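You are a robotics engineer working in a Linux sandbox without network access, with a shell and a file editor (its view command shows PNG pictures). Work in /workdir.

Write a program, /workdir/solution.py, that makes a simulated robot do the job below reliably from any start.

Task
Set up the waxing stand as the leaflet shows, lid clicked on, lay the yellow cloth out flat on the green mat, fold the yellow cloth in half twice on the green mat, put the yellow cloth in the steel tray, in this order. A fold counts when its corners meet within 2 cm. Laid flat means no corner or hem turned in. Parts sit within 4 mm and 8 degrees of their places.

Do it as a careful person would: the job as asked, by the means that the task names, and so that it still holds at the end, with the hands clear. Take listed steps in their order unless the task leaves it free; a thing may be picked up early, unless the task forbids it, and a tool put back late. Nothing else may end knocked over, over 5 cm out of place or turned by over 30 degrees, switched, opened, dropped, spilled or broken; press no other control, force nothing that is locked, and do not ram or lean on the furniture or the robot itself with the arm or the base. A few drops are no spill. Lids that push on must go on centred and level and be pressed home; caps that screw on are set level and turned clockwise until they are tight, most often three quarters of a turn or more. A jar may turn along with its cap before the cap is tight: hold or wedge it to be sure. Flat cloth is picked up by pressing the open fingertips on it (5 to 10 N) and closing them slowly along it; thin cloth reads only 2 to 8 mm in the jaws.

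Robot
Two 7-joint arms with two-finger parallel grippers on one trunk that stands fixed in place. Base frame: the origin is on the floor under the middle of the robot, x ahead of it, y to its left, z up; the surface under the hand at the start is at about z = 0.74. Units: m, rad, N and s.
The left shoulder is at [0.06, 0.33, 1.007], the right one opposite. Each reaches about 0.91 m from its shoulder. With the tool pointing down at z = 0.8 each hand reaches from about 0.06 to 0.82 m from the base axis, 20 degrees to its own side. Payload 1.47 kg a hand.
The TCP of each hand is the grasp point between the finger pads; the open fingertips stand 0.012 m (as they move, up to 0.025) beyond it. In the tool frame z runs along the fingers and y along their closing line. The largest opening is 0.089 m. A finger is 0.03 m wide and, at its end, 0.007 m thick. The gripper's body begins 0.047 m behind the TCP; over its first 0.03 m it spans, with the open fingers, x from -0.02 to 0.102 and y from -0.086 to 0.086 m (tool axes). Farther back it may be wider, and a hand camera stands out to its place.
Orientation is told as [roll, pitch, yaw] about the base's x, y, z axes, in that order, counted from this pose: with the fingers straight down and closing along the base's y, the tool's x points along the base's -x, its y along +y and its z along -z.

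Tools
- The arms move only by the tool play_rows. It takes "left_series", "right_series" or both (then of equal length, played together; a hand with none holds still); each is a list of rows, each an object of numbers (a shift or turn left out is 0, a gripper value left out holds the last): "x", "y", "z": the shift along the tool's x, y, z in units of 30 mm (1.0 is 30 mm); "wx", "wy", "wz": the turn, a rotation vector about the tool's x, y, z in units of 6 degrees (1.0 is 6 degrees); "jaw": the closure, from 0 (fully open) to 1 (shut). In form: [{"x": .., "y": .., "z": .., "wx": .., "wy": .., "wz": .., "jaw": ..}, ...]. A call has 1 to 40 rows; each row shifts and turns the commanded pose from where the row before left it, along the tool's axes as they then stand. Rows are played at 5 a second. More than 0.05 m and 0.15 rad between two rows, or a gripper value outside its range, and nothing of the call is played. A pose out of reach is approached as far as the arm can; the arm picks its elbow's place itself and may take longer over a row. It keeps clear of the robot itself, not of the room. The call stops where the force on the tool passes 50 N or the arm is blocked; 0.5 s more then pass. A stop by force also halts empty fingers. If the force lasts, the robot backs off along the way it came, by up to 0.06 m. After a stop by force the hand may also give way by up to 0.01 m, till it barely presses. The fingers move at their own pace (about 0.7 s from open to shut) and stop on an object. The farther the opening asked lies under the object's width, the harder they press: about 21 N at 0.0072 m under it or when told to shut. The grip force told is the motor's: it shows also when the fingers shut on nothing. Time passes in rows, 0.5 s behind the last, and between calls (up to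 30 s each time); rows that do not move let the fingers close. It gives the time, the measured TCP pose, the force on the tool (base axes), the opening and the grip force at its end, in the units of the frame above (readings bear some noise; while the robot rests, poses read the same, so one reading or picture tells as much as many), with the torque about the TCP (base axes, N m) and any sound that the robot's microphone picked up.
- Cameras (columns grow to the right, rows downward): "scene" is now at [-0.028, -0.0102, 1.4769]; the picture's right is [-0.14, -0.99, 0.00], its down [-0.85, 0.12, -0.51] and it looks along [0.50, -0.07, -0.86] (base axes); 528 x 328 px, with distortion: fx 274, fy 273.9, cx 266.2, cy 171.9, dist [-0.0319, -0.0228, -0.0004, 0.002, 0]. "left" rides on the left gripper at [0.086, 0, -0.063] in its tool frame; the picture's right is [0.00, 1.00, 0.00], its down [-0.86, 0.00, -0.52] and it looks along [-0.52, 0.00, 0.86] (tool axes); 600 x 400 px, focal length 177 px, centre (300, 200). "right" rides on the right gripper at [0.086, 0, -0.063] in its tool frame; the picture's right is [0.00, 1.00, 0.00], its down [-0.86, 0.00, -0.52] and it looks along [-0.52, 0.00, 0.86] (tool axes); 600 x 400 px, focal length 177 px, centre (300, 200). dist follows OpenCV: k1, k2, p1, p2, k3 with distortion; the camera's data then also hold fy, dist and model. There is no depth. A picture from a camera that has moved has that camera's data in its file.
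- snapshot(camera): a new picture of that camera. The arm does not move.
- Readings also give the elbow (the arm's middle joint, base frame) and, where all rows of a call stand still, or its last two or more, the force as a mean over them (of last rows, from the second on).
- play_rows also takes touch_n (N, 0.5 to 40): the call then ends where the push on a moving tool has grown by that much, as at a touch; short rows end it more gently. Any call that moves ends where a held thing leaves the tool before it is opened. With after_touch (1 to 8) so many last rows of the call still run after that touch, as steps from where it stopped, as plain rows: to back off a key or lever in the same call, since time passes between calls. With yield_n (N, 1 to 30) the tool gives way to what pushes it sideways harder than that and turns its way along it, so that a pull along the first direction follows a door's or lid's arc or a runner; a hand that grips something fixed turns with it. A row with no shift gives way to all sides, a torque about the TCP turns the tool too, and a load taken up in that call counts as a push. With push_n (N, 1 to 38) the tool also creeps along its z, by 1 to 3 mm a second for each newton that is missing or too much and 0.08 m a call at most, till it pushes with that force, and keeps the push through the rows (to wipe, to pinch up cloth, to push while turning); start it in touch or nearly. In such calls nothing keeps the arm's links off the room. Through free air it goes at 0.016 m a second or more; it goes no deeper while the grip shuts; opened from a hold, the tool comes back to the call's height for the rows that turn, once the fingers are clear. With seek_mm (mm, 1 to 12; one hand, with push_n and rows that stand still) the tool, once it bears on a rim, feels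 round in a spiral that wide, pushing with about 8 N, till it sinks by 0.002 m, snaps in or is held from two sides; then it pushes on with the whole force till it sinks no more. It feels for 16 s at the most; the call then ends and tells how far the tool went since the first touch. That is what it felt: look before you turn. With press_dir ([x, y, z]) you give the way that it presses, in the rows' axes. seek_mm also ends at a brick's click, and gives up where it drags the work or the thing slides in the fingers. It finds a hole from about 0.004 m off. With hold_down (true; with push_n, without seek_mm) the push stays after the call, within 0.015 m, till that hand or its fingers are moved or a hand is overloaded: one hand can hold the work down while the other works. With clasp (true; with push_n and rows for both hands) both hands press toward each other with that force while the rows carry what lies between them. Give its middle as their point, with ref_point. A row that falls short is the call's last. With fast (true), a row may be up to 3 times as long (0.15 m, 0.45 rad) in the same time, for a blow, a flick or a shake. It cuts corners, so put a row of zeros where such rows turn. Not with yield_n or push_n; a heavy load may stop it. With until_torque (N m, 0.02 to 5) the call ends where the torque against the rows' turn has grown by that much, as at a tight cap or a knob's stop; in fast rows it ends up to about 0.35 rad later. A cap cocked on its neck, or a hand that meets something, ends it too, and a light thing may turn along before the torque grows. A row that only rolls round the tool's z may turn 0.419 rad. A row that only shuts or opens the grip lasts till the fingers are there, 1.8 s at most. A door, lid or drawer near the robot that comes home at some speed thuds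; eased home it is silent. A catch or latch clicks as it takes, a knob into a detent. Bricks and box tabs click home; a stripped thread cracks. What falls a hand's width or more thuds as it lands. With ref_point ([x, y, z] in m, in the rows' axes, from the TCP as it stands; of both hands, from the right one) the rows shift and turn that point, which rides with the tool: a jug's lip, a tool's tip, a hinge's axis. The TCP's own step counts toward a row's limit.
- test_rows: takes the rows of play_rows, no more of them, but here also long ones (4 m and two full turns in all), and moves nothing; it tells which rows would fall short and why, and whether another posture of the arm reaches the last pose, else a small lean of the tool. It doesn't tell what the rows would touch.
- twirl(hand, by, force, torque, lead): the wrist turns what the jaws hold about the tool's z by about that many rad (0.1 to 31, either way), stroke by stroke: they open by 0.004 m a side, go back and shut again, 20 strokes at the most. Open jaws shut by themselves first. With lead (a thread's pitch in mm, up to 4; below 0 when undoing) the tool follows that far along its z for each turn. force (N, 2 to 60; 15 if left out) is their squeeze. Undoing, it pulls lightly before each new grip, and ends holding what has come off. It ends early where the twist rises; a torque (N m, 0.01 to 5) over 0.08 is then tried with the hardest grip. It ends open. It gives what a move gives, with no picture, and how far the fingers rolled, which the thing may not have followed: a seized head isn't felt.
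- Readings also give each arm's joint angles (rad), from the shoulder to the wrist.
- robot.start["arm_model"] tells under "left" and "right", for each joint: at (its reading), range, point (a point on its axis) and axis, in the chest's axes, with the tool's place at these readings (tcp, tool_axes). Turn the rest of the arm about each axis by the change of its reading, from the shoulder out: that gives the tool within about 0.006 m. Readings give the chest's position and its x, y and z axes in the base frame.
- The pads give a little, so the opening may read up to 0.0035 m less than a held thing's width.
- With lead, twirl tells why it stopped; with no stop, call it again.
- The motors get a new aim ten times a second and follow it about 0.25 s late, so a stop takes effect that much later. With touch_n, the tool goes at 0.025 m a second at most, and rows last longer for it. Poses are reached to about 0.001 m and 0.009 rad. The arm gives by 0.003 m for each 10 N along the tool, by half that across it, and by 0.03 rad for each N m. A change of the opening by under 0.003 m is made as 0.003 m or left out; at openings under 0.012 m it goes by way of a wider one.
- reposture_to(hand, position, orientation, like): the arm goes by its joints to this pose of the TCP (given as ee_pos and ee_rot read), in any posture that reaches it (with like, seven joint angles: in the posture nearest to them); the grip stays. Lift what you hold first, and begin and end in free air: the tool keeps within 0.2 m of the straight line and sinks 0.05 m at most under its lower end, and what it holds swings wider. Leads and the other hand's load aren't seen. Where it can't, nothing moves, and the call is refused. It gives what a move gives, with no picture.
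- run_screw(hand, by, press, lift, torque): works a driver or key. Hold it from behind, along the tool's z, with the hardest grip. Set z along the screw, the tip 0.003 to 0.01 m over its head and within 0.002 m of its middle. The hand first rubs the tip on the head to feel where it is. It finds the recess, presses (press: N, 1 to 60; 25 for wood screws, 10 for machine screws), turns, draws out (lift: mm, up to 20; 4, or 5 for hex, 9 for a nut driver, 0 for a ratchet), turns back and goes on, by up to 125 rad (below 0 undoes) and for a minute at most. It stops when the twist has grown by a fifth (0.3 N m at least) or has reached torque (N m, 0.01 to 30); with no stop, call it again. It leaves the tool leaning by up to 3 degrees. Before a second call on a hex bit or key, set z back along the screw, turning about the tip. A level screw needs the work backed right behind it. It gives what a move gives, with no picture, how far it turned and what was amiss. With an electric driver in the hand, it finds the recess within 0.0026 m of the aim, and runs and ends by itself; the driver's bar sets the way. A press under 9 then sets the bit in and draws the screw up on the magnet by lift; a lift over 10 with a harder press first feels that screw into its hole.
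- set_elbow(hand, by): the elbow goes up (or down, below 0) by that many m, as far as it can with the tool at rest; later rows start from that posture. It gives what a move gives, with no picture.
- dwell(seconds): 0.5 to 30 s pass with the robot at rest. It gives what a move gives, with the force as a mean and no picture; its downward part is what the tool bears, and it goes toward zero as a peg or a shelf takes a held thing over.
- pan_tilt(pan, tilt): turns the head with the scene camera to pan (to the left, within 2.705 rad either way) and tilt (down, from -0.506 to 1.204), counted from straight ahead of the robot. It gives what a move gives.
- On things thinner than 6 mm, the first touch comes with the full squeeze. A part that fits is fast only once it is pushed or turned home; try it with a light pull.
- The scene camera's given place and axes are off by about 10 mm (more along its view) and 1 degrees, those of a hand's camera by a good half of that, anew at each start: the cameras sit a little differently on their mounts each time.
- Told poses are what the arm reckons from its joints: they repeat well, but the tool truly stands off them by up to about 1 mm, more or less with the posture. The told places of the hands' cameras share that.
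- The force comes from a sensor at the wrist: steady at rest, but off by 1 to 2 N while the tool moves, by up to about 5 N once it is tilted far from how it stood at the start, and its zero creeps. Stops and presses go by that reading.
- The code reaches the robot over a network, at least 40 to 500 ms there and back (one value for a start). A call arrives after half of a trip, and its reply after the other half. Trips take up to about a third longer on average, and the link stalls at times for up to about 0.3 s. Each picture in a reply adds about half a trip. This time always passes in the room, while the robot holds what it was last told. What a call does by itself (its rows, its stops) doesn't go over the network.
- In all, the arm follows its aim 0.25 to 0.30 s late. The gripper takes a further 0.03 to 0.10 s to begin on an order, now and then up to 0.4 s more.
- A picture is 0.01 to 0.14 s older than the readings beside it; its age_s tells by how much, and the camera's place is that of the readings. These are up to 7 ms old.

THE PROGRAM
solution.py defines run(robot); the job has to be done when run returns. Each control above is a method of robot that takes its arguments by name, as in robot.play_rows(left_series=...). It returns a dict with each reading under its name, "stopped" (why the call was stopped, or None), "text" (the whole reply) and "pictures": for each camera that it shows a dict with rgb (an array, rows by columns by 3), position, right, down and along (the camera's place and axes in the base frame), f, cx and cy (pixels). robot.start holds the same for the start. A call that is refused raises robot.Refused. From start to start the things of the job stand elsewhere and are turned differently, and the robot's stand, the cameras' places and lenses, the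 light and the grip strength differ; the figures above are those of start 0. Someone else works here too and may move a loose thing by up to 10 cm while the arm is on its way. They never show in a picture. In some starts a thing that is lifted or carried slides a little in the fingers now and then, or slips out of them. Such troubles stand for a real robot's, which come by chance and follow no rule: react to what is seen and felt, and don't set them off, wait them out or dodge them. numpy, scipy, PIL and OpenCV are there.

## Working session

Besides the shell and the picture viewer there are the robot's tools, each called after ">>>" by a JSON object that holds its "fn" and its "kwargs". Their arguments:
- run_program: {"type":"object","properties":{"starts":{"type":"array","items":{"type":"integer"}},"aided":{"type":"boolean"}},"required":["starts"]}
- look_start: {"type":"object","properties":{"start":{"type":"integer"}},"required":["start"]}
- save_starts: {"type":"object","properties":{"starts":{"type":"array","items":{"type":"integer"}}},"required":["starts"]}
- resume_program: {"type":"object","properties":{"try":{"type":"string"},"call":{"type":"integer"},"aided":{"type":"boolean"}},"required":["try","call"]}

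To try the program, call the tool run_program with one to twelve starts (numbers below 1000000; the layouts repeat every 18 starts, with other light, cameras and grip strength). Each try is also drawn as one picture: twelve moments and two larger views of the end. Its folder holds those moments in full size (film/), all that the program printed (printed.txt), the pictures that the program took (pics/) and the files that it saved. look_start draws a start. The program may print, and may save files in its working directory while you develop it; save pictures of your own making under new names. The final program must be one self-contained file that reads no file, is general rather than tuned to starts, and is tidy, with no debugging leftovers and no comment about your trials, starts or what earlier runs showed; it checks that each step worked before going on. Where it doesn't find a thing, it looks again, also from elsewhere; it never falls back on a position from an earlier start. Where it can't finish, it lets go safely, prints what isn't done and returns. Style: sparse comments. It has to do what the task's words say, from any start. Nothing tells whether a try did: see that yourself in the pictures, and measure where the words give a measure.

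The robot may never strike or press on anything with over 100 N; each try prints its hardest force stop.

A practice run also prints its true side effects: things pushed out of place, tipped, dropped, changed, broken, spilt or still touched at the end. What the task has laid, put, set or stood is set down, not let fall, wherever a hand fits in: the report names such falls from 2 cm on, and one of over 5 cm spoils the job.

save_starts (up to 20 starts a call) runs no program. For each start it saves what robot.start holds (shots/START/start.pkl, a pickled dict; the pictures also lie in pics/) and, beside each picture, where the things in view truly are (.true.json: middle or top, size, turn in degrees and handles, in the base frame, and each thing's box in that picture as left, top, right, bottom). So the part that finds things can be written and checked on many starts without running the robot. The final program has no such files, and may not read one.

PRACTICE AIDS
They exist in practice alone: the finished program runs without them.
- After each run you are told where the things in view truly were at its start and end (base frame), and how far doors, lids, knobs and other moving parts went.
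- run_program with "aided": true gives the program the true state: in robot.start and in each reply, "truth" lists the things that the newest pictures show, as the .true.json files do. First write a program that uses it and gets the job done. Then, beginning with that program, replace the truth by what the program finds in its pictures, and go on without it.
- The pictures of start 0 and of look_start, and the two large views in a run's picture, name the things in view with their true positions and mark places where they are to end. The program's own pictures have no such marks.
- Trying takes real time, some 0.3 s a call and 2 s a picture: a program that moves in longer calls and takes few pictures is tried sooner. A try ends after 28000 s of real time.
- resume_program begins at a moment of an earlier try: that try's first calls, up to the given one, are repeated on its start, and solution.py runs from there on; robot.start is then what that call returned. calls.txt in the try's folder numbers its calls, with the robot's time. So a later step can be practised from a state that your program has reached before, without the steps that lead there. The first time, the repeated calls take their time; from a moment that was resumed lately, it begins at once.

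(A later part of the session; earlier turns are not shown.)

```bash
cd /workdir; cat dev/cloth.py; cat dev/log.py; cat dev/run_spread.py
```

```text
CLOTH = 0.316
LYING = MAT_TOP + 0.002
SHUT = fingertip(0)
CORNERS = np.array([[1, -1], [1, 1], [-1, 1], [-1, -1]])


class Slipped(Trouble):
    pass


def across(v):
    return np.array([-v[1], v[0]])


def hands_apart(poses, width=0.003):
    return clearance(poses['left'], width, hand_points(poses['right'], width))


class Silhouette:
    """The largest yellow patch around a point, as seen from above."""

    def __init__(self, views, centre, half, z=LYING, cell=0.001, least=0.35):
        plan = self.plan = Plan(centre - half, centre + half, cell)
        total = weights = 0
        for view in views:
            laid = plan.of(view, view.tone('yellow'), z)
            weight = np.isfinite(laid) / np.linalg.norm(level(plan.xy, z) - view.position, axis=-1) ** 8
            total, weights = total + weight * np.nan_to_num(laid), weights + weight
        image = cv2.GaussianBlur((total / np.maximum(weights, 1e-9)).astype(np.float32), (0, 0), 1)
        labels, count = ndimage.label(ndimage.binary_opening(image > least, iterations=2))
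        self.mask = ndimage.binary_fill_holes(labels == 1 + np.argmax(np.bincount(labels.ravel(), minlength=2)[1:]))
        self.share = self.mask.sum() * (cell / CLOTH) ** 2
        if self:
            self.mask |= ndimage.binary_dilation(self.mask, iterations=4, mask=image > least)
            edge = max(cv2.findContours(self.mask.astype(np.uint8), cv2.RETR_EXTERNAL, cv2.CHAIN_APPROX_NONE)[0], key=len)
            self.points, self.edge = plan.xy[self.mask], plan.xy[edge[:, 0, 1], edge[:, 0, 0]]
            self.centre = self.points.mean(0)
            self.whole = not (ndimage.binary_dilation(self.mask, iterations=2) & (weights == 0)).any()

    def __bool__(self):
        return bool(self.share > 0.03)

    def thickest(self):
        depth = ndimage.distance_transform_edt(self.mask)
        return self.plan.xy[np.unravel_index(depth.argmax(), depth.shape)]

    def tip(self, way, within=0.05):
        """The point that lies farthest that way, and the direction from it into the cloth."""
        reach = self.edge @ unit(way)
        tip = self.edge[reach > reach.max() - 0.0015]
        tip = tip[np.linalg.norm(tip - tip[len(tip) // 2], axis=1) < 0.02].mean(0)
        return tip, unit(self.points[np.linalg.norm(self.points - tip, axis=1) < within].mean(0) - tip)

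    def line(self, a, b, begin, end):
        """A straight fit to the outline beside that part of the way from a to b, as a point and a direction."""
        way = unit(b - a)
        along, off = (self.edge - a) @ way, (self.edge - a) @ across(way)
        use = (along > begin) & (along < end) & (np.abs(off) < 0.035)
        if use.sum() < 10:
            return a, way
        slope, offset = np.polyfit(along[use], off[use], 1)
        return a + offset * across(way), unit(way + slope * across(way))

    def corners(self, yaw=0.0, begin=0.02, end=0.08):
        """The four tips, anticlockwise from the far right, and where the hems beside them would meet."""
        tips = np.array([self.tip(turned(way, yaw))[0] for way in CORNERS])
        meets = []
        for i, tip in enumerate(tips):
            (p, u), (q, v) = (self.line(tip, tips[(i + k) % 4], begin, end) for k in (1, -1))
            meet = p + u * ((q - p) @ across(v)) / np.copysign(max(abs(u @ across(v)), 0.3), u @ across(v))
            meets.append(meet if np.linalg.norm(meet - tip) < 0.04 else tip)
        return tips, np.array(meets)


class Pinch:
    """The pads land on two points; the second stays where it is, unless they are to meet half way."""

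    def __init__(self, outer, inner, yaw=None, centred=False):
        self.way, self.width = unit(inner - outer), np.linalg.norm(inner - outer)
        self.middle, self.yaw = (outer + inner) / 2, yaw
        self.shift = 0 if centred else self.width / 2

    @staticmethod
    def inside(point, inward, begin, end, yaw=None, centred=False):
        return Pinch(point + begin * inward, point + end * inward, yaw, centred)


class Cloth:
    """Handles the cloth with both hands."""

    def __init__(self, site):
        self.site, self.body = site, site.body
        self.centre = site.mat[:2] + [np.interp(site.mat[0], (0.42, 0.58), (0.015, -0.015)), -0.008]

    def spot(self, ahead, aside, z):
        return at(self.centre + [ahead, aside], z)

    def aside(self, hand):
        side = SIDE[hand]
        y = side * max(0.42, side * self.centre[1] + 0.42)
        self.site.travel(hand, Pose([0.36, y, 1.05], side * 1.6), floor=0.92)

    def look_at(self, hand, point, height=0.2, yaw=None, half=0.2, **options):
        view = self.site.look_from(hand, at(point, MAT_TOP + height), yaw, jaw=1)
        return Silhouette([view], np.asarray(point[:2]), half, **options)

    def survey(self):
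        """Both hands look at their halves of the mat."""
        mat = self.site.mat
        self.bring({h: Pose(at(mat[:2] + [0.05 - 0.1 * mat[0], side * 0.16], 0.945), side * np.pi / 2, (0, -side * 0.18))
                    for h, side in SIDE.items()}, jaw=1)
        seen = Silhouette([self.site.look(h) for h in HANDS], mat[:2], 0.25)
        log('survey', round(seen.share, 3), seen.whole); cloth_truth(); show(seen, *np.concatenate(seen.corners()))
        return seen

    def bring(self, poses, jaw=None, floor=0.81):
        """Takes empty hands to their poses; together if the way is clear."""
        site, body = self.site, self.body
        if len(poses) == 2:
            routes = {h: [drawn_in(h, p.raised(max(p.p[2], floor))) for p in (body.aim[h], goal)] + [goal] for h, goal in poses.items()}
            tracks, cloud = body.steps(routes, 0.05), site.cloud()
            if all(hands_apart(dict(zip(tracks, pair)), 0.06) > 0.015 and
                   all(site.room(p, 0.06, cloud) > 0.008 and stretch(h, p) > 0.135 for h, p in zip(tracks, pair))
                   for pair in zip(*tracks.values())) and body.follow(routes, jaw=jaw, rest=2):
                return [site.tuck(h) for h in poses]
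        for hand in sorted(poses, key=lambda h: -site.room(poses[h], OPENING, site.other_hand(h))):
            if not site.travel(hand, poses[hand], floor, jaw.get(hand) if isinstance(jaw, dict) else jaw):
                site.travel(hand, poses[hand], floor + 0.05)

    @staticmethod
    def touching(hand, point, yaw, width, z):
        """The pose that has the fingertips' lowest edge at the point, leaning across the jaws if the reach needs it."""
        way = heading(yaw) * np.sign(np.cos(yaw - azimuth(hand, point)))
        for lean in np.arange(0, 0.7, 0.02):
            pose = Pose(at(point, z), yaw, lean * way)
            low = fingertip(width) * pose.R[:, 2] - 0.015 * at(way * np.cos(lean) * min(0.7, 8 * lean), np.sin(lean))
            pose = pose.shifted(-low)
            if stretch(hand, pose.shifted(0.04 * UP)) < ARM_SPAN:
                break
        return pose

    def pinch_pose(self, hand, pinch, z, cloud):
        options = []
        for turn in (-np.pi / 2, np.pi / 2):
            yaw = own_yaw(hand, pinch.middle, bearing(pinch.way) + turn)
            pose = self.touching(hand, pinch.middle, yaw, pinch.width, z)
            wish = self.body.aim[hand].yaw if pinch.yaw is None else pinch.yaw
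            cost = strain(hand, pose) + abs(yaw - wish) * (0.2 if pinch.yaw is None else 2)
            options.append((cost + 500 * max(0, 0.01 - self.site.room(pose, pinch.width, cloud)), turn, pose))
        return min(options)[2]

    def press(self, poses, jaws, push):
        """Sets the fingertips down on the cloth."""
        body = self.body
        self.bring({h: p.shifted(0.04 * UP) for h, p in poses.items()}, jaws)
        body.follow({h: [p] for h, p in poses.items()}, step=0.02, rest=1)
        self.bear(jaws, push)

    def bear(self, jaws, push):
        for _ in range(3):
            self.slide({h: np.zeros(2) for h in jaws}, {h: [jaw] * 5 for h, jaw in jaws.items()}, push)
            if all(self.body.force(h)[2] > push / 2 for h in jaws):
                break

    def slide(self, shifts, jaws, push):
        """Moves the hands along the table and their jaws through the given closures, pressing all the while."""
        body, series = self.body, {}
        for hand, shift in shifts.items():
            step = dict(zip('xyz', map(float, body.aim[hand].R.T @ at(shift, 0) / len(jaws[hand]) / 0.03)))
            series[hand + '_series'] = [dict(step, jaw=float(j)) for j in jaws[hand]] + [{'jaw': float(jaws[hand][-1])}] * 2
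        way = {'press_dir': [float(v) for v in -body.aim[hand].R[2]]} if len(shifts) == 1 else {}
        body.call('play_rows', **series, push_n=push, **way)
        body.aim.update({h: body.pose(h) for h in shifts})

    def rise(self, hands, by=0.04, **options):
        self.body.follow({h: [drawn_in(h, self.body.aim[h].shifted(by * UP))] for h in hands}, step=0.02, **options)

    def pinch(self, pinches, push=5, top=LYING):
        """Pinches up the cloth and lifts it a little; tells whether each of the hands has it."""
        poses, cloud = {}, self.site.cloud()
        for hand, pinch in pinches.items():
            other = [self.site.other_hand(hand)] * (len(pinches) == 1) + [hand_points(p, pinch.width) for p in poses.values()]
            poses[hand] = self.pinch_pose(hand, pinch, top + 0.004, np.concatenate([cloud] + other))
        if len(poses) == 2 and hands_apart(poses, pinch.width) < 0.008:
            log('too close')
            return False
        jaws = {h: jaw_for(p.width) for h, p in pinches.items()}
        self.press(poses, jaws, push)
        self.slide({h: p.shift * p.way for h, p in pinches.items()}, {h: np.linspace(j, 1, 9)[1:] for h, j in jaws.items()}, push)
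        log('pinched', [(self.body.aim[h].p, self.body.aim[h].lean.round(2), self.body.width(h)) for h in pinches])
        for _ in range(2):
            self.rise(pinches, 0.012, jaw=1, rest=2)
            if all(self.body.width(h) < 0.004 for h in pinches):
                break
        log('lifted', [self.body.width(h) for h in pinches]); cloth_truth()
        return self.holding(*pinches)

    def holding(self, *hands):
        return all(self.body.width(h) > 0.001 for h in hands)

    def carry(self, routes, step=0.03, **options):
        body = self.body
        for leg in zip(*routes.values()):
            for _ in range(3):
                arrived = body.follow({h: [p] for h, p in zip(routes, leg)}, step=step, **options)
                if not self.holding(*routes):
                    raise Slipped('the cloth slipped out of the fingers')
                if arrived or 'touch_n' in options:
                    break

    @staticmethod
    def held(hand, point, yaw):
        return reaching(hand, point, yaw, most=1.2)

    def let_go(self, *hands):
        self.body.grip(hands, [jaw_for(0.03)] * 2)
        self.rise(hands, 0.06)

    def find(self):
        """Looks for the cloth with the head; gives a point on it."""
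        site = self.site
        for pan, tilt in ((-0.35, 0.95), (0, 1.0), (-0.7, 0.9), (0.4, 0.9)):
            self.body.call('pan_tilt', pan=pan, tilt=tilt)
            seen = Silhouette([site.look('scene')], site.mat[:2] + [0, -0.1], 0.55, TABLE + 0.025, 0.004, 0.5)
            if seen.share > 0.06:
                return seen.thickest()
        raise Trouble('the yellow cloth is not to be seen')

    def take_heap(self):
        """Takes the cloth with the right hand, some way inside the tip that sticks out most."""
        point = self.find()
        for attempt in range(5):
            seen = self.look_at('right', point, 0.33, half=0.25, z=TABLE + 0.015, least=0.45)
            if not seen:
                point = self.find()
                continue
            point = seen.centre
            tip, inward = seen.tip(max(seen.edge - point, key=np.linalg.norm), 0.09)
            place = tip + (0.075 + 0.02 * attempt) * inward
            log('heap', tip, place, seen.whole); show(seen, tip, place)
            if self.pinch({'right': Pinch.inside(place, across(inward), -0.022, 0.022, centred=True)}, top=TABLE + 0.03):
                return
            self.let_go('right')
        raise Trouble('the cloth could not be picked up')

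    def trail(self):
        """Lets the cloth hang from the right hand and draws it out over the mat."""
        here, top = self.body.aim['right'], 1.23
        start, end = self.spot(-0.11, 0.11, top), self.spot(0.13, -0.14, 0.79)
        way = [at((here.p + start) / 2, top) if here.p[1] > start[1] - 0.1 else at(here.p, top), start]
        way += list(np.linspace(start - 0.05 * UP, end, 4)[1:])
        yaws = np.linspace(here.yaw, -2.3, len(way))
        self.carry({'right': [self.held('right', p, yaw) for p, yaw in zip(way, yaws)]}, step=0.04)
        log('trailed'); cloth_truth()
        return unit(start[:2] - end[:2])

    def take_tip(self, hand, way, near, yaw=None, begin=0.035, end=0.08):
        for attempt in range(3):
            seen = self.look_at(hand, near, 0.2, yaw)
            if not seen:
                return False
            near, inward = seen.tip(way, 0.08)
            log('tip', near, inward); show(seen, near)
            if self.pinch({hand: Pinch.inside(near, inward, begin, end + 0.01 * attempt, yaw)}):
                return True
            self.let_go(hand)
        return False

    def pair(self, ahead, z, gap, yaw):
        return {h: [self.held(h, self.spot(ahead, side * gap / 2, z), side * yaw)] for h, side in SIDE.items()}

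    def hang(self, ahead, depth, apart, yaw):
        """Lifts the cloth till it hangs between the hands; gives their height and distance."""
        body, top = self.body, MAT_TOP + SHUT + depth + 0.015
        here = {h: body.aim[h] for h in HANDS}
        gap = np.clip(np.linalg.norm(here['left'].p - here['right'].p), min(0.2, apart), apart)
        there = self.pair(ahead, top, gap, yaw)
        for turn in (0.5, 1, 0):
            half = {h: self.held(h, (here[h].p + there[h][0].p) / 2 + 0.03 * UP, here[h].toward(there[h][0], turn).yaw) for h in HANDS}
            room = min(hands_apart(dict(zip(HANDS, pair))) for pair in zip(*body.steps({h: [half[h]] + there[h] for h in HANDS}, 0.05).values()))
            if room > 0.012:
                break
        else:
            raise Slipped('the hands are in the way of each other')
        self.carry({h: [half[h]] + there[h] for h in HANDS})
        if gap < apart - 0.003:
            self.carry(self.pair(ahead, top, apart, yaw), step=0.006, touch_n=4)
            gap = np.linalg.norm(body.aim['left'].p - body.aim['right'].p) - (0.008 if body.state['stopped'] else 0)
        log('hanging', round(gap, 3), 'room', round(room, 3)); cloth_truth(); self.site.look('scene')
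        return top, gap

    def lay(self, begin, end, depth, apart, yaw, low=0.785):
        top, gap = self.hang(begin, depth, apart, yaw)
        for share in (0, 0.5, 1):
            self.carry(self.pair(begin + share * (end - begin), top - 0.025 + share * (low - top + 0.025), gap, yaw))
        log('laid'); cloth_truth()
        return gap

    def open_up(self):
        """From any state to lying roughly open, with two corners free at the far side."""
        self.aside('left')
        self.take_heap()
        way = self.trail()
        if not self.take_tip('left', way, self.spot(-0.08, 0.08, 0), 0.8):
            return False
        self.lay(-0.13, 0.1, 0.28, 0.29, 0.6)
        self.let_go('left')
        if not self.take_tip('left', np.array([-1.0, 0]), self.spot(-0.06, 0, 0), 1.57):
            return False
        self.lay(0.1, -0.15, 0.32, 0.215, 0.45)
        self.let_go(*HANDS)
        return True

    def relay(self, seen, variant):
        tips = {h: seen.tip([1, side]) for h, side in SIDE.items()}
        hem = {h: turned(inward, side * np.pi / 4) for (h, (_, inward)), side in zip(tips.items(), (1, -1))}
        down = {h: turned(inward, -side * np.pi / 4) for (h, (_, inward)), side in zip(tips.items(), (1, -1))}
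        log('variant', variant, tips, hem)
        if variant == 0:
            pinches = {h: Pinch.inside(*tips[h], -0.012, 0.03, SIDE[h] * 2.36) for h in HANDS}
            inset, yaw, out = (0.021, 0.021), 2.36, (1, 1)
        elif variant == 1:
            pinches = {h: Pinch.inside(*tips[h], 0.012, 0.052, SIDE[h] * 2.36) for h in HANDS}
            inset, yaw, out = (0.037, 0.037), 2.36, (1, 1)
        elif variant == 2:
            pinches = {h: Pinch.inside(tips[h][0] + 0.008 * down[h], hem[h], 0.014, 0.054, SIDE[h] * 3.14) for h in HANDS}
            inset, yaw, out = (0.008, 0.054), 3.14, (0, 1)
        else:
            pinches = {h: Pinch.inside(tips[h][0] + 0.035 * hem[h], down[h], -0.008, 0.03, SIDE[h] * 1.57) for h in HANDS}
            inset, yaw, out = (0.03, 0.035), 1.57, (1, 0)
        if not self.pinch(pinches):
            self.let_go(*HANDS)
            return False
        end = CLOTH / 2 - inset[0]
        gap = self.lay(-0.16, end, CLOTH, CLOTH - 2 * inset[1] - 0.004, yaw, low=0.795)
        self.carry(self.pair(end + 0.015, 0.787, gap, yaw))
        self.carry(self.pair(end, 0.772, gap, yaw), step=0.006)
        self.bear({h: 1 for h in HANDS}, 3); cloth_truth('down')
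        width = pinches['left'].width
        self.slide({h: unit([out[0], side * out[1]]) * width / 2 for h, side in SIDE.items()},
                   {h: np.linspace(jaw_for(0.012), jaw_for(width), 8) for h in HANDS}, 3)
        self.rise(HANDS)
        return True

    def square_up(self, seen):
        """Draws the corners to those of a true square, each pair of opposite ones together."""
        tips, meets = seen.corners()
        model, middle = CORNERS * CLOTH / 2, meets.mean(0)
        yaw = np.angle(np.sum(((meets - middle) @ [1, 1j]) * np.conj(model @ [1, 1j])))
        shifts = self.centre + np.clip(middle - self.centre, -0.015, 0.015) + turned(model, np.clip(yaw, -0.05, 0.05)) - meets
        log('shifts', (shifts * 1000).round().tolist(), 'blunt', (np.linalg.norm(meets - tips, axis=1) * 1000).round())
        pairs = sorted(({'left': 1, 'right': 3}, {'left': 2, 'right': 0}), key=lambda p: np.linalg.norm(meets[p['left']] - meets[p['right']]))
        moved = False
        for pair in pairs:
            if max(np.linalg.norm(shifts[i]) for i in pair.values()) > 0.006:
                points = {h: meets[i] + 0.045 * unit(middle - meets[i]) for h, i in pair.items()}
                self.press({h: self.touching(h, p, azimuth(h, p) + SIDE[h] * (0.6 if np.linalg.norm(p - SHOULDER[h][:2]) < 0.66 else 3.14), 0, LYING + 0.004) for h, p in points.items()},
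                           {h: 1 for h in HANDS}, 4)
                steps = int(max(np.linalg.norm(shifts[i]) for i in pair.values()) / 0.006) + 2
                self.slide({h: shifts[i] for h, i in pair.items()}, {h: [1] * steps for h in HANDS}, 4)
                self.rise(HANDS)
                moved = True
        return moved

    def fold_once(self, seen):
        tips, meets = seen.corners()
        middles = {'left': (meets[1] + meets[2]) / 2, 'right': (meets[0] + meets[3]) / 2}
        left = unit(middles['left'] - middles['right'])
        pinches = {h: Pinch.inside(middles[h] - side * 0.014 * left, -across(left), -0.022, 0.022, side * 1.57, True) for h, side in SIDE.items()}
        if not self.pinch(pinches, push=6):
            self.let_go(*HANDS)
            return False
        gap = np.linalg.norm(self.body.aim['left'].p - self.body.aim['right'].p)
        top, end = MAT_TOP + SHUT + CLOTH / 2 + 0.012, np.interp(self.centre[0], (0.42, 0.55), (0.12, 0.02))
        self.carry({h: [self.body.aim[h].raised(top)] for h in HANDS}, step=0.02)
        self.carry(self.pair(end - 0.19, top, gap, 1.57), step=0.02, rest=3); cloth_truth('hang')
        self.carry(self.pair(end - 0.16, top - 0.035, gap, 1.57), step=0.02)
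        self.carry(self.pair(end, 0.774, gap, 1.57), step=0.02)
        self.body.grip(HANDS, [jaw_for(0.02)])
        self.body.follow({h: [self.body.aim[h].shifted([0.04, 0, z]) for z in (0, 0.05)] for h in HANDS}, step=0.012)
        return True


LOG = open('log.txt', 'w')
np.set_printoptions(precision=4, suppress=True, linewidth=200)
BODY = []
def log(*a):
    print('%6.1f' % BODY[0].state['clock'], '#%d' % COUNT[0], *a, file=LOG, flush=True)
COUNT = [0]
_init, _call = Body.__init__, Body.call
def init(s, robot):
    _init(s, robot); BODY.append(s)
def call(s, name, **k):
    COUNT[0] += 1
    o = _call(s, name, **k)
    extra = [l for l in o['text'].split('\n') if l and not any(l.startswith(w) for w in ('clock', 'left_', 'right_', 'chest', 'head', 'left joints', 'right joints', 'pictures', 'taken'))]
    extra = [e for e in extra if 'changed by as much' not in e and 'stops so far' not in e and not (name == 'set_elbow' and 'out of reach' in e)]
    if extra: log('   >>', name, [e[:200] for e in extra])
    return o
Body.__init__, Body.call = init, call
def true(name):
    return [t for t in BODY[0].state.get('truth', []) if name in t['name']]
def truth(stand, part, tag):
    b = BODY[0]
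    if 'truth' not in b.state: return
    if tag != 'set': b.call('snapshot', camera='left')
    key = {'pot': 'wax pot', 'billet': 'sample billet'}.get(part.name, part.name.split()[-1])
    T = true(key)
    if T:
        p = b.pose('left').p
        t = min(T, key=lambda t: np.linalg.norm(t['centre'] - p))
        s = stand.seat(part.seat)
        log('   TRUE', tag, part.name, 'rel tcp', ((t['centre'] - p) * 1000).round(1), 'rel seat', ((t['centre'][:2] - s[:2]) * 1000).round(1), 'z', t['foot_top_z'], 'tilt', t['tilt'], 'yaw', round(np.degrees(wrap(np.radians(t['yaw']) - s[2], np.pi))))
import pickle
def own():
    c = true('yellow cloth')
    return np.array(c[0]['own_corners']) if c else None
def cloth_truth(tag=''):
    c = true('yellow cloth')
    if c:
        o = own()
        log('   TRUE', tag, c[0]['own_corners'], 'open', c[0]['lies_open'], 'top', c[0]['top_z'], 'd01 12 23 30 02 13', [round(1000 * np.linalg.norm(o[i] - o[j])) for i, j in ((0, 1), (1, 2), (2, 3), (3, 0), (0, 2), (1, 3))])
SHOWN = [0]
def show(seen, *points):
    im = np.repeat(seen.mask[..., None].astype(np.uint8) * 120, 3, 2)
    def px(p): return tuple(int(v) for v in np.rint((np.asarray(p)[:2] - seen.plan.xy[0, 0]) / seen.plan.cell)[::-1])
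    for p in points: cv2.circle(im, px(p), 4, (0, 255, 0), 1)
    if own() is not None:
        for p in own(): cv2.circle(im, px(p), 3, (0, 0, 255), -1)
    SHOWN[0] += 1
    cv2.imwrite('sil_%02d.png' % SHOWN[0], im[::-1, ::-1])
def checkpoint(site, tag):
    pickle.dump({k: v for k, v in vars(site).items() if k != 'body'}, open('site.pkl', 'wb'))
    log('CHECKPOINT', tag)
def resume(robot, run):
    b = Body(robot); site = Site(b)
    vars(site).update(pickle.load(open(f'/workdir/runs/{run}/site.pkl', 'rb')))
    return b, site, Cloth(site)
def refresh(cam='scene'):
    BODY[0].call('snapshot', camera=cam)
def run(robot):
    b=Body(robot);site=Site(b)
    site.find_mat();log('mat',site.mat)
    views=site.study_mat('left');site.note_leaflet(views);site.park('left')
    site.study_mat('right');site.park('right');checkpoint(site,'calibrated');log(site.mat,site.leaflet)
    c=Cloth(site)
    refresh()
    variant=VARIANT(site)
    if not c.open_up(): log('FAILED');return
    seen=c.survey();checkpoint(site,'rough')
    if not c.relay(seen,variant): log('FAILED relay');return
    seen=c.survey();checkpoint(site,'laid')
    for i in range(2):
        if seen.share<0.8: log('FAILED share');return
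        if not c.square_up(seen): break
        seen=c.survey();checkpoint(site,'squared')
    if not c.fold_once(seen): log('FAILED fold');return
    seen=c.survey();checkpoint(site,'folded')
def VARIANT(site):
    tray=true('steel tray')
    known={0:(0.403,-0.431),1:(0.551,-0.322),2:(0.56,-0.314),3:(0.454,-0.261),4:(0.377,-0.396),5:(0.581,-0.278),6:(0.471,-0.431),7:(0.565,-0.333),8:(0.535,-0.368),9:(0.418,-0.461),10:(0.466,-0.368),11:(0.612,-0.422),12:(0.592,-0.426),13:(0.385,-0.585),14:(0.563,-0.409),16:(0.55,-0.413),17:(0.663,-0.405)}
    if not tray: return 3
    return min(known,key=lambda k:np.linalg.norm(np.array(known[k])-tray[0]['centre'][:2]))%4
```

```bash
cd /workdir; cat dev/vision.py; cat dev/site.py
```

```text
TABLE = 0.74
MAT_TOP = 0.743
MAT_SIDE = 0.39


def turned(points, yaw):
    points = np.asarray(points, float)
    R = rotvec([0, 0, yaw])
    return points @ R.T if points.shape[-1] == 3 else points @ R[:2, :2].T


def placed(points, place):
    """Points of a model that stands at place: x, y and yaw."""
    points = turned(points, place[2])
    points[..., :2] += place[:2]
    return points


def level(xy, z):
    xy = np.asarray(xy, float)
    return np.concatenate([xy, np.full(xy.shape[:-1] + (1,), z)], -1)


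def rectangle(length, width):
    return np.array([[1, -1], [1, 1], [-1, 1], [-1, -1]]) * [length / 2, width / 2]


def circle(radius, n=24):
    return radius * heading(np.arange(n) * 2 * np.pi / n).T


def along_outline(corners, spacing, margin=0.0):
    """Points on the sides of a polygon, and the way of the side at each."""
    points, ways = [], []
    for a, b in zip(corners, np.roll(corners, -1, 0)):
        length = np.linalg.norm(b - a)
        n = max(1, int((length - 2 * margin) / spacing))
        for s in margin + (np.arange(n) + 0.5) / n * (length - 2 * margin):
            points.append(a + s * unit(b - a))
            ways.append(unit(b - a))
    return np.array(points), np.array(ways)


def sample(image, px):
    return ndimage.map_coordinates(image, [px[..., 1], px[..., 0]], order=1, mode='nearest')


class View:
    """A picture with its camera; mount is the camera's turn and shift from where it is told to be."""

    def __init__(self, picture, mount=np.zeros(6)):
        self.rgb = np.asarray(picture['rgb'], np.float32)
        self.told = np.array(picture['position']), np.array([picture[k] for k in ('right', 'down', 'along')])
        self.focal = np.array([picture['f'], picture.get('fy', picture['f'])])
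        self.centre = np.array([picture['cx'], picture['cy']]) - 0.5
        self.dist = np.array(picture.get('dist', np.zeros(5)), float)
        self.clear = np.ones(self.rgb.shape[:2], np.uint8)
        self.set_mount(mount)

    def set_mount(self, mount):
        position, axes = self.told
        self.position, self.axes = position + mount[3:] @ axes, rotvec(mount[:3]) @ axes

    def distort(self, u):
        k1, k2, p1, p2, k3 = self.dist
        x, y = u[..., 0], u[..., 1]
        r = np.minimum(x * x + y * y, 2.0)
        scale = 1 + r * (k1 + r * (k2 + r * k3))
        return np.stack([x * scale + 2 * p1 * x * y + p2 * (r + 2 * x * x),
                         y * scale + 2 * p2 * x * y + p1 * (r + 2 * y * y)], -1)

    def project(self, points):
        c = (np.asarray(points) - self.position) @ self.axes.T
        return self.distort(c[..., :2] / np.maximum(c[..., 2:], 1e-3)) * self.focal + self.centre

    def rays(self, px):
        seen = (np.asarray(px, float) - self.centre) / self.focal
        u = seen.copy()
        for _ in range(8 if self.dist.any() else 0):
            u += seen - self.distort(u)
        return level(u, 1.0) @ self.axes

    def on_level(self, px, z):
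        rays = self.rays(px)
        return self.position[:2] + rays[..., :2] * (z - self.position[2]) / np.minimum(rays[..., 2:], -1e-3)

    def shows(self, px):
        rows, columns = self.clear.shape
        i = np.rint(np.clip(px, -1, 1e4)).astype(int)
        inside = (i[..., 0] > 0) & (i[..., 0] < columns - 1) & (i[..., 1] > 0) & (i[..., 1] < rows - 1)
        return inside & (self.clear[np.clip(i[..., 1], 0, rows - 1), np.clip(i[..., 0], 0, columns - 1)] > 0)

    def hide(self, points, margin=3):
        points = points[(points - self.position) @ self.axes[2] > 0.01]
        if len(points):
            hull = cv2.convexHull(np.rint(self.project(points)).astype(np.int32))
            cv2.fillConvexPoly(self.clear, hull, 0)
            cv2.polylines(self.clear, [hull], True, 0, 2 * margin)

    def edges(self, image, points, ways, reach, least=2.5):
        """Where the image falls most steeply across each piece of an outline that runs anticlockwise from above."""
        px = self.project(points)
        way = self.project(points + 0.001 * ways) - px
        normal = way[:, ::-1] * [-1, 1] / np.linalg.norm(way, axis=1, keepdims=True)
        offsets = np.arange(-reach - 1, reach + 1.1, 0.5)
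        lines = px[:, None] + offsets[:, None] * normal[:, None]
        fall = -ndimage.gaussian_filter1d(sample(image, lines), 1.6, axis=1, order=1, mode='nearest') * 2
        best = np.clip(fall.argmax(1), 1, len(offsets) - 2)
        a, b, c = (fall[np.arange(len(px)), best + k] for k in (-1, 0, 1))
        shift = offsets[best] + 0.25 * np.clip((a - c) / np.minimum(a - 2 * b + c, -1e-9), -2, 2)
        found = px + shift[:, None] * normal
        good = (b > least) & (np.abs(shift) < reach) & self.shows(found + 3 * normal) & self.shows(found - 3 * normal)
        return good, found, normal

    def tone(self, name, linear=False):
        """How much each pixel has of a colour. On the log scale shade matters little; the linear keeps edges true."""
        r, g, b = np.moveaxis(self.rgb if linear else np.log(self.rgb + 12), -1, 0)
        return {'bright': lambda: r,
                'dark': lambda: -g,
                'green': lambda: g - r,
                'warm': lambda: r - b,
                'blue': lambda: b - r,
                'red': lambda: r - g - np.abs(g - b),
                'yellow': lambda: np.minimum(r, g) - b,
                'orange': lambda: np.minimum(r - b, 2.5 * (g - b))}[name]()


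class Plan:
    """A grid over a part of the table, on which pictures are laid out as seen from straight above."""

    def __init__(self, low, high, cell):
        self.cell = cell
        self.xy = np.stack(np.meshgrid(*(np.arange(a, b, cell) for a, b in zip(low, high)), indexing='ij'), -1)

    def of(self, view, image, z):
        px = view.project(level(self.xy, z)).astype(np.float32)
        laid = cv2.remap(image, px[..., 0], px[..., 1], cv2.INTER_LINEAR)
        return np.where(view.shows(px), laid, np.nan)


class Shape:
    """The outline of a thing's top, and the colour in which it stands out."""

    def __init__(self, outline, z, tone, least, solid_from=None, cell=0.002, sides=range(4), yaws=None, rim=False):
        self.outline, self.z, self.tone, self.least, self.cell, self.sides = outline, z, tone, least, cell, sides
        self.edge = 'dark' if rim else tone
        self.cues = [(tone, (1, 0, -1))] + [('dark', (0.5, -1, 0.5))] * rim
        self.radius = np.linalg.norm(outline, axis=1).max()
        self.round = len(outline) > 4
        self.yaws = [0.0] if self.round else np.arange(*(yaws or (0, np.pi)), 2 * cell / self.radius)
        self.levels = [z] if solid_from is None else [solid_from, (solid_from + z) / 2, z]
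        self.points, self.ways = along_outline(level(outline, z), min(0.005, self.radius / 20), 0 if self.round else 0.002)
        self.outward = self.ways[:, 1::-1] * [1, -1]
        self.side = np.rint(np.arctan2(self.outward[:, 1], self.outward[:, 0]) / (np.pi / 2)).astype(int) % 4

    def lifted(self, rise):
        shape = copy.copy(self)
        shape.z, shape.points, shape.levels = self.z + rise, self.points + rise * UP, [z + rise for z in self.levels]
        return shape

    def near(self, views, place, within):
        """The outline's place if it is found close to the given one."""
        starts = self.search(views, place[:2] - within - self.cell, place[:2] + within + self.cell)
        for start, least in [(start, 0.55) for start in starts] + [(place, 0.8)]:
            found, share = self.fit(views, start)
            if share > least:
                return found
        return None

    def laid_out(self, views, plan, tone):
        laid = np.array([np.min([plan.of(v, v.tone(tone), z) for z in self.levels], 0) for v in views])
        seen = np.isfinite(laid).sum(0)
        nearest = ndimage.distance_transform_edt(seen == 0, return_distances=False, return_indices=True)
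        image = np.nansum(laid, 0) / np.maximum(seen, 1)
        return cv2.GaussianBlur((image[tuple(nearest)] if seen.any() else image).astype(np.float32), (0, 0), 0.7)

    def search(self, views, low, high, count=1, barred=None):
        """The best places of the outline, judged mainly by the contrast at its weakest side."""
        cell, half = self.cell, int(self.radius / self.cell) + 4
        plan = Plan(np.subtract(low, half * cell), np.add(high, half * cell), cell)
        cues = [(self.laid_out(views, plan, tone), weights) for tone, weights in self.cues]
        best, turn = np.full(plan.xy.shape[:2], -9.0), np.zeros(plan.xy.shape[:2])
        for yaw in self.yaws:
            scores = np.zeros((len(self.sides),) + best.shape)
            for score, side in zip(scores, self.sides):
                for image, weights in cues:
                    kernel = np.zeros((2 * half + 1,) * 2, np.float32)
                    for offset, weight in zip((-1.8, 0, 1.8), weights):
                        points = (self.points[:, :2] + offset * cell * self.outward)[self.side == side]
                        cells = np.rint(turned(points, yaw) / cell).astype(int) + half
                        np.add.at(kernel, tuple(cells.T), weight / len(points))
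                    score += cv2.filter2D(image, -1, kernel)
            score = 0.8 * scores.min(0) + 0.2 * scores.mean(0)
            turn[score > best] = yaw
            best = np.maximum(best, score)
        best[np.any((plan.xy < low) | (plan.xy > high), -1)] = -9
        if barred:
            best[barred(plan.xy)] = -9
        found = []
        while len(found) < count and best.max() > self.least:
            i = np.unravel_index(best.argmax(), best.shape)
            found.append(np.r_[plan.xy[i], turn[i]])
            self.last = best[i]
            best[np.linalg.norm(plan.xy - plan.xy[i], axis=-1) < 0.035] = -9
        return found

    def sightings(self, view, place, reach, all_sides=False):
        """Edge points for the sides that face away from the camera: only they are true outlines."""
        points = placed(self.points, place)
        good, found, normal = view.edges(view.tone(self.edge, linear=True), points, turned(self.ways, place[2]), reach)
        away = np.sum(turned(self.outward, place[2]) * (view.position - points)[:, :2], 1) < 0.004
        away = (away | all_sides) & view.shows(view.project(points))
        good &= away
        return self.points[good], found[good], normal[good], away.sum()

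    @staticmethod
    def misfit(views, sightings, place):
        return np.concatenate([np.sum((v.project(placed(points, place)) - found) * normal, 1)
                               for v, (points, found, normal, _) in zip(views, sightings)])

    def fit(self, views, place, reaches=(7, 3, 2)):
        """Refines a place on the edges in the pictures; gives it and the share of the outline that bears it out."""
        for reach in reaches:
            seen, start = [self.sightings(v, place, reach) for v in views], np.array(place, float)
            result = least_squares(lambda p: np.r_[self.misfit(views, seen, p), (p - start) * [50, 50, 2]], start,
                                   loss='cauchy', f_scale=reach / 4, x_scale=[0.002, 0.002, 0.03])
            place = result.x
        shown = max(sum(s[3] for s in seen), 0.25 * len(self.points))
        return place, np.sum(np.abs(result.fun[:-3]) < 1.5) / shown


MAT = Shape(rectangle(MAT_SIDE, MAT_SIDE), MAT_TOP, 'green', 0.15, cell=0.007, yaws=(-0.8, 0.8))
PLATE = Shape(rectangle(0.25, 0.1), 0.748, 'bright', 0.3, cell=0.004)
LEAFLET = Shape(rectangle(0.03, 0.42), 0.745, 'bright', 0.4, cell=0.005, sides=(1, 2, 3), yaws=(-0.7, 0.7))
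CAMERA = np.array([0.086, 0, -0.063])
PARK = {h: Pose([0.34, 0.42 * s, 1.06], 2.6 * s) for h, s in SIDE.items()}


def prism(outline, place, low, high):
    points = along_outline(outline, 0.008)[0]
    heights = np.linspace(low, high, int((high - low) / 0.012) + 2)
    return placed(np.concatenate([level(points, z) for z in heights]), place)


def strain(hand, pose):
    """What a pose costs the arm; infinite out of reach."""
    span = stretch(hand, pose)
    if not 0.135 < span < ARM_SPAN or wrist_room(hand, pose.p, pose.yaw) < 0.12:
        return np.inf
    return 40 * max(0, 0.19 - span) + 20 * max(0, span - 0.6) + 2.5 * np.linalg.norm(pose.lean)


def own_yaw(hand, p, yaw):
    """The same yaw, counted as the hand's last joint can take it."""
    middle = azimuth(hand, p) + SIDE[hand] * np.pi
    return middle + wrap(yaw - middle)


def drawn_in(hand, pose):
    while stretch(hand, pose) > ARM_SPAN:
        pose = pose.shifted(at(-0.005 * heading(azimuth(hand, pose.p)), 0))
    return pose


class Site:
    """What is known of the table, and moves that keep clear of it."""

    def __init__(self, body):
        self.body = body
        self.mounts = {}
        self.obstacles = {}
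        self.mat = self.leaflet = None

    def cloud(self, but=()):
        return np.concatenate([[[0, 0, 0]]] + [c for name, c in self.obstacles.items() if name not in but])

    def room(self, pose, width, cloud):
        corners = np.concatenate([box_corners(box) for box in hand_boxes(width)[[1, 2, 4, 5, 6, 7, 8]]])
        near = cloud[np.linalg.norm(cloud - pose.p + 0.1 * pose.R[:, 2], axis=1) < 0.25]
        above = np.min(corners @ pose.R[2]) + pose.p[2] - TABLE
        return min(above, clearance(pose, width, near)) if len(near) else above

    def other_hand(self, hand):
        other = HANDS[hand == 'left']
        pose = self.body.aim[other]
        wrist = pose.p - 0.27 * pose.R[:, 2]
        arm = np.linspace(wrist, self.body.state[other + '_elbow'], 8)[:, None] + 0.06 * np.r_[np.eye(3), -np.eye(3)]
        return np.r_[hand_points(pose, self.body.width(other)), arm.reshape(-1, 3)]

    def route(self, hand, goal, floor, width, but=()):
        """The lowest clear way up, across and down."""
        here, cloud = self.body.aim[hand], np.r_[self.cloud(but), self.other_hand(hand)]
        options = []
        for rise in np.arange(0, 0.2, 0.03):
            a, b = (drawn_in(hand, p.raised(max(p.p[2], floor + rise))) for p in (here, goal))
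            for share in (0.5, 0.0, 1.0):
                middle = a.toward(b, share)
                middle = drawn_in(hand, Pose((a.p + b.p) / 2, middle.yaw, middle.lean))
                poses = [p.toward(q, t) for p, q in ((a, middle), (middle, b)) for t in np.linspace(0, 1, 7)]
                room = min(self.room(p, width, cloud) for p in poses)
                sound = all(stretch(hand, p) > 0.135 and wrist_room(hand, p.p, p.yaw) > 0 for p in poses)
                options.append((min(room, 0.02) - (not sound), -len(options), [a, middle, b, goal]))
                if options[-1][0] >= 0.02:
                    return options[-1][2]
        return max(options)[2]

    def tuck(self, hand):
        elbow = np.array(self.body.state[hand + '_elbow'])[:2] - SHOULDER[hand][:2]
        if SIDE[hand] * (elbow @ heading(azimuth(hand, self.body.aim[hand].p) + np.pi / 2)) > 0.07:
            self.body.call('set_elbow', hand=hand, by=0.2)

    def travel(self, hand, goal, floor=0.86, jaw=None, but=(), **options):
        body = self.body
        width = body.width(hand) if jaw is None else max(body.width(hand), OPENING * (1 - jaw))
        self.tuck(hand)
        arrived = body.go(hand, *self.route(hand, goal, floor, width, but), jaw=jaw, rest=2, **options)
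        self.tuck(hand)
        return arrived

    def park(self, *hands):
        for hand in hands:
            self.travel(hand, PARK[hand], floor=0.95)

    def look(self, camera):
        view = View(self.body.call('snapshot', camera=camera)['pictures'][camera], self.mounts.get(camera, np.zeros(6)))
        if camera in HANDS:
            pose = self.body.pose(camera)
            for box in [*hand_boxes(self.body.width(camera))[:6], np.array([(-0.03, -0.056, -0.056), (0.032, 0.056, -0.045)])]:
                view.hide(box_corners(box) @ pose.R.T + pose.p)
        return view

    def viewpoint(self, hand, point, yaw=None, lean=None):
        """A pose that brings the hand's camera to the point or as near to it as may be."""
        cloud, way = np.r_[self.cloud(), self.other_hand(hand)], heading(azimuth(hand, point))
        wish = self.body.aim[hand].yaw if yaw is None else own_yaw(hand, point, yaw)
        options = []
        for turn in np.arange(-3, 3.1, 0.25):
            for tilt in [0 * way, 0.2 * way, 0.4 * way] if lean is None else [lean]:
                for back in (0, 0.02, 0.05, 0.1, 0.15, 0.2, 0.3, -0.05, -0.1):
                    pose = Pose(point, wish + turn, tilt)
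                    pose = pose.shifted(at(-back * way, 0) - pose.R @ CAMERA)
                    cost = strain(hand, pose) + 25 * abs(back) + abs(turn) * (0.3 if yaw is None else 4)
                    options.append((cost, len(options), pose))
        for cost, _, pose in sorted(options):
            if np.isfinite(cost) and self.room(pose, OPENING, cloud) > 0.02:
                return pose
        raise Trouble('found no place to look from')

    def look_from(self, hand, point, yaw=None, lean=None, jaw=None):
        self.travel(hand, self.viewpoint(hand, point, yaw, lean), jaw=jaw)
        return self.look(hand)

    def find_mat(self):
        self.body.follow({h: [self.body.aim[h].raised(max(1.03, self.body.aim[h].p[2]))] for h in HANDS}, jaw=1)
        self.park(*HANDS)
        for head in (None, (0, 1.0), (0.4, 0.9), (-0.4, 0.9), (0, 0.7)):
            if head:
                self.body.call('pan_tilt', pan=head[0], tilt=head[1])
            view = self.look('scene')
            for place in MAT.search([view], (0.25, -0.5), (0.85, 0.5)):
                self.mat, share = MAT.fit([view], place)
                if share > 0.4:
                    return
        raise Trouble('the green mat is not to be seen')

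    def calibrate(self, camera, views):
        """Finds how a camera really sits, from the mat's edges in its pictures."""
        x = np.r_[np.zeros(6), self.mat]
        doubt = np.r_[[0.02] * 3, [0.01] * 3, [0.02, 0.02, 0.05] if camera in HANDS else [1e-5] * 3]

        def misfit(y, seen):
            for view in views:
                view.set_mount(y[:6])
            return np.r_[MAT.misfit(views, seen, y[6:]), (y - np.r_[np.zeros(6), self.mat]) / doubt]

        for reach in (25, 8, 3, 2):
            seen = [MAT.sightings(view, x[6:], reach, all_sides=True) for view in views]
            x = least_squares(misfit, x, loss='cauchy', f_scale=reach / 6, x_scale=doubt, args=(seen,)).x
            off = misfit(x, seen)[:-9]
        if np.sum(np.abs(off) < 1) < 100 * len(views):
            return False
        self.mounts[camera], self.mat = x[:6], x[6:]
        return True

    def study_mat(self, hand):
        side, views = SIDE[hand], []
        for attempt in range(2):
            for ahead, aside, height, yaw, lean in ((0.05, 0.2, 0.28, 3.1, 0), (0.05, -0.05, 0.2, 3.1, 0),
                                                    (-0.1, -0.1, 0.25, 1.6, 0), (0.0, -0.05, 0.25, 1.6, 0.4),
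                                                    (-0.1, 0.1, 0.3, 0.3, 0)):
                point = at(self.mat[:2] + [ahead, side * aside], TABLE + height + 0.03 * attempt)
                views.append(self.look_from(hand, point, side * yaw, np.array([0, -side * lean]), jaw=1))
            if self.calibrate(hand, views):
                return views
        raise Trouble(f'the {hand} camera does not show the mat clearly')

    def note_leaflet(self, views):
        for place in LEAFLET.search(views, self.mat[:2] + [0.1, -0.3], self.mat[:2] + [0.45, 0.7]):
            across, up = np.meshgrid(np.linspace(-0.22, 0.22, 23), np.linspace(0, 1, 18))
            sheet = np.stack([0.193 * up - 0.018, across, TABLE + 0.268 * up], -1).reshape(-1, 3)
            self.leaflet, self.obstacles['leaflet'] = place, placed(sheet, place)

    def behind_leaflet(self, xy):
        if self.leaflet is None:
            return np.zeros(xy.shape[:-1], bool)
        ahead, aside = np.moveaxis(turned(xy - self.leaflet[:2], -self.leaflet[2]), -1, 0)
        return (ahead > -0.02) & (np.abs(aside) < 0.21 + 0.2 * ahead)
```

```bash
cd /workdir; ls runs | tail -30; cat dev/dbg.py; cat mk.sh lg.sh mont.py; ls runs/038_start7 runs/038_start7/film
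```

```text
033_start17
033_start9
034_start1
034_start12
034_start15
034_start17
034_start22
034_start38
035_start22
035_start43
035_start50
036_start0
036_start12
036_start13
036_start17
036_start3
036_start5
037_start13
038_start0
038_start1
038_start10
038_start11
038_start13
038_start2
038_start3
038_start4
038_start5
038_start6
038_start7
038_start8

import time, pickle
def truth(b,name):
    return [t for t in b.state.get('truth',[]) if t['name']==name]
def cl(b):
    c=truth(b,'yellow cloth')
    return (c[0]['own_corners'],c[0]['lies_open'],c[0]['top_z']) if c else None
def brief(b,tag='',hands=HANDS):
    s=b.state
    print('%s t=%.1f'%(tag,s['clock']),*['%s %s F%s w%.4f'%(h[0],s[h+'_ee_pos'],s[h+'_force'],s[h+'_gripper_width']) for h in hands],cl(b))
_call=Body.call
def call2(s,name,**k):
    o=_call(s,name,**k)
    extra=[l for l in o['text'].split('\n') if not any(l.startswith(w) for w in('clock','left_','right_','chest','head','left joints','right joints','pictures','taken'))]
    if extra: print('   >>',name,[e[:220] for e in extra])
    return o
Body.call=call2
def snap(b,c): return b.call('snapshot',camera=c)['pictures'][c]
def pinch(b,poses,w0=0.03,push=6,zt=0.743):
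    j0=jaw_for(w0)
    b.follow({h:[p.raised(0.80),p.raised(zt+0.032)] for h,p in poses.items()},jaw=j0)
    hs=list(poses)
    b.grip(hs,[j0]*5+list(np.linspace(j0,1,6))+[1],push_n=push)
    brief(b,'pinched',hs)
def tip(w): return 0.012+0.013*np.sqrt(max(0,1-(w/0.089)**2))
def pinch(b,poses,w0=0.045,push=7,zt=0.743,n=8,verbose=True):
    j0=jaw_for(w0)
    b.follow({h:[p.raised(0.80),p.raised(zt+tip(w0)+0.006)] for h,p in poses.items()},jaw=j0)
    hs=list(poses)
    b.grip(hs,[j0]*8,push_n=push)
    if verbose: brief(b,'pressed',hs)
    b.grip(hs,list(np.linspace(j0,1,n+1))[1:]+[1,1],push_n=push)
    brief(b,'pinched w0=%.3f push=%g n=%d'%(w0,push,n),hs)
def take(b,h,P,tries=((0.055,5),(0.065,5),(0.075,7))):
    for w0,push in tries:
        pinch(b,{h:P},w0,push,n=6,verbose=False)
        b.go(h,b.aim[h].shifted([0,0,0.03]),step=0.015);brief(b,'lift',[h])
        if b.width(h)>0.001: return True
    raise Trouble('no pinch')
def own(b): return np.array(cl(b)[0])
def pinch2(b,poses,shift,w0=0.05,push=5,zt=0.743,n=8):
    """poses: start centre; shift: dict of base-frame xy shifts while closing"""
    j0=jaw_for(w0);hs=list(poses)
    b.follow({h:[p.raised(0.80),p.raised(zt+tip(w0)+0.006)] for h,p in poses.items()},jaw=j0)
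    b.grip(hs,[j0]*7,push_n=push)
    series={}
    for h in hs:
        d=b.aim[h].R.T@at(shift[h],0)/n/0.03
        series[h+'_series']=[dict(x=float(d[0]),y=float(d[1]),jaw=float(j)) for j in np.linspace(j0,1,n+1)[1:]]+[dict(jaw=1.)]*2
    b.call('play_rows',**series,push_n=push);b.aim.update({h:b.pose(h) for h in hs})
    brief(b,'pinched',hs)
def edge_pinch(b,pts,ins,yaws,w0=0.04,s=0.028,k=1.0,push=5,n=8,lean=None,zt=0.743):
    hs=list(pts);j0=jaw_for(w0)
    P={}
    for h in hs:
        L=np.zeros(2) if lean is None else lean[h]
        t=np.linalg.norm(L)
        # lowest fingertip edge on the aimed point
        xy=pts[h]+(s-w0/2)*ins[h]
        z=zt+0.006+tip(w0)*np.cos(t)+0.015*np.sin(t)
        if t>0: xy=xy-unit(L)*(tip(w0)*np.sin(t)-0.008*np.cos(t))
        P[h]=Pose(at(xy,z),yaws[h],L)
    b.follow({h:[P[h].raised(0.81),P[h]] for h in hs},jaw=j0)
    b.grip(hs,[j0]*7,push_n=push)
    series={}
    for h in hs:
        d=b.aim[h].R.T@at((k-0.5)*w0*ins[h],0)/n/0.03
        series[h+'_series']=[dict(x=float(d[0]),y=float(d[1]),jaw=float(j)) for j in np.linspace(j0,1,n+1)[1:]]+[dict(jaw=1.)]*2
    b.call('play_rows',**series,push_n=push);b.aim.update({h:b.pose(h) for h in hs})

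def gaps(b):
    c=own(b);print('   gaps',[round(1000*np.linalg.norm(c[i]-c[j])) for i,j in((0,3),(1,2),(0,1),(2,3),(0,2),(1,3))])
def arch(A,Z,z0,slope=0.7,top=0.085):
    X=np.linalg.norm(Z.p[:2]-A.p[:2])
    return [A.toward(Z,s).raised(z0+min(top,slope*X*min(s,1-s))) for s in (0.1,0.3,0.5,0.7,0.85,1)]
def gpinch(b,spec,push=6,n=8,zt=0.745,high=0.81):
    """spec[h]=dict(pt=edge point, ins=inward, yaw, w0, out=outer pad's place inside the edge, k, tilt=outer finger lower, lean)"""
    hs=list(spec);P={};J={}
    for h,s in spec.items():
        w0=s['w0'];J[h]=jaw_for(w0);t=s.get('tilt',0)
        L=t*s['ins']+s.get('lean',np.zeros(2))
        xy=s['pt']+(s['out']+w0/2)*s['ins']-L*tip(w0)
        z=zt+0.005+tip(w0)+abs(t)*w0/2+0.015*np.linalg.norm(s.get('lean',0))
        P[h]=Pose(at(xy,z),s['yaw'],L)
    b.follow({h:[P[h].raised(high),P[h]] for h in hs},jaw=J)
    b.call('play_rows',**{h+'_series':[dict(jaw=J[h])]*7 for h in hs},push_n=push);b.aim.update({h:b.pose(h) for h in hs})
    brief(b,'pressed',hs)
    series={}
    for h,s in spec.items():
        d=b.aim[h].R.T@at((s['k']-0.5)*s['w0']*s['ins'],0)/n/0.03
        series[h+'_series']=[dict(x=float(d[0]),y=float(d[1]),z=float(d[2]),jaw=float(j)) for j in np.linspace(J[h],1,n+1)[1:]]+[dict(jaw=1.)]*2
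    b.call('play_rows',**series,push_n=push);b.aim.update({h:b.pose(h) for h in hs})
    brief(b,'pinched',hs)
def shut(b,hs,push=None):
    for i in range(2):
        if max(b.width(h) for h in hs)>0.004:
            b.grip(hs,[1,1],**({'push_n':push} if push else {}));brief(b,'reshut',hs)
def probe(b,routes,step=0.2):
    series={}
    for h,r in routes.items():
        series[h+'_series']=b.rows_through([b.aim[h]]+list(r))
    o=b.robot.test_rows(**series)
    return o
def dpinch(b,h,pt,ins,yaw,s=0.022,drag=0.012,gap=0.005,push=6,lean=(0,0),zt=0.743,n=7,high=0.82):
    """pt: where the low corner of the finger goes on the edge"""
    w0=s+drag+gap;j0=jaw_for(w0);L=np.array(lean,float);t=np.linalg.norm(L)
    xy=pt+(s-w0/2)*ins
    if t>0: xy=xy-unit(L)*(tip(w0)*np.sin(t)-0.015*np.cos(t))
    P=Pose(at(xy,zt+0.006+tip(w0)*np.cos(t)+0.015*np.sin(t)),yaw,L)
    ok=b.go(h,P.raised(high),P,jaw=j0)
    if not ok: brief(b,'SHORT');raise Trouble('short')
    R=P.R.T;down=list(map(float,R@[0,0,-1]))
    def row(d,j):
        d=R@at(d,0)/0.03
        return dict(x=float(d[0]),y=float(d[1]),z=float(d[2]),jaw=float(j))
    b.call('play_rows',**{h+'_series':[dict(jaw=j0)]*7},push_n=push,press_dir=down);b.aim[h]=b.pose(h)
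    rows=[row(drag/3*ins,j0)]*3 if drag else []
    rows+=[row(w0/2/n*ins,j) for j in np.linspace(j0,1,n+1)[1:]]+[dict(jaw=1.)]*2
    b.call('play_rows',**{h+'_series':rows},push_n=push,press_dir=down);b.aim[h]=b.pose(h)
    brief(b,'pinched',[h])
    if b.width(h)>0.004: b.grip([h],[1,1]);brief(b,'reshut',[h])
#!/bin/bash
cd /workdir; cat dev/motion.py dev/vision.py dev/site.py dev/stand.py $(ls dev/cloth.py 2>/dev/null) dev/log.py > solution.py; cat >> solution.py
python3 -m py_compile solution.py
#!/bin/bash
# lg.sh rundir [full]
if [ -n "$2" ]; then sed -E 's/d01 12 23 30 02 13//' $1/log.txt | cut -c1-250; else sed -E 's/TRUE +[a-z]* ?\[\[.*\]\]/T/; s/d01 12 23 30 02 13//' $1/log.txt | cut -c1-200; fi
import cv2,numpy as np,sys
def mont(files,out,cols=3,scale=1.0,labels=None):
    ims=[]
    for i,f in enumerate(files):
        im=cv2.imread(f) if isinstance(f,str) else f
        if scale!=1: im=cv2.resize(im,None,fx=scale,fy=scale,interpolation=cv2.INTER_CUBIC if scale>1 else cv2.INTER_AREA)
        im=im.copy()
        l=labels[i] if labels else (f[-28:] if isinstance(f,str) else str(i))
        cv2.putText(im,l,(3,14),0,0.45,(0,255,255),1)
        ims.append(im)
    h=max(i.shape[0] for i in ims);w=max(i.shape[1] for i in ims)
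    rows=(len(ims)+cols-1)//cols
    M=np.zeros((rows*h,cols*w,3),np.uint8)
    for k,im in enumerate(ims):
        M[k//cols*h:k//cols*h+im.shape[0],k%cols*w:k%cols*w+im.shape[1]]=im
    cv2.imwrite(out,M)
if __name__=='__main__':
    mont(sys.argv[4:],sys.argv[1],int(sys.argv[2]),float(sys.argv[3]))
runs/038_start7:
calls.txt
film
film.png
log.txt
pics
printed.txt
sil_01.png
site.pkl
solution.py

runs/038_start7/film:
00_0s.png
01_14s.png
02_15s.png
03_27s.png
04_43s.png
05_49s.png
06_60s.png
07_60s.png
08_71s.png
09_87s.png
10_94s.png
11_103s.png
```

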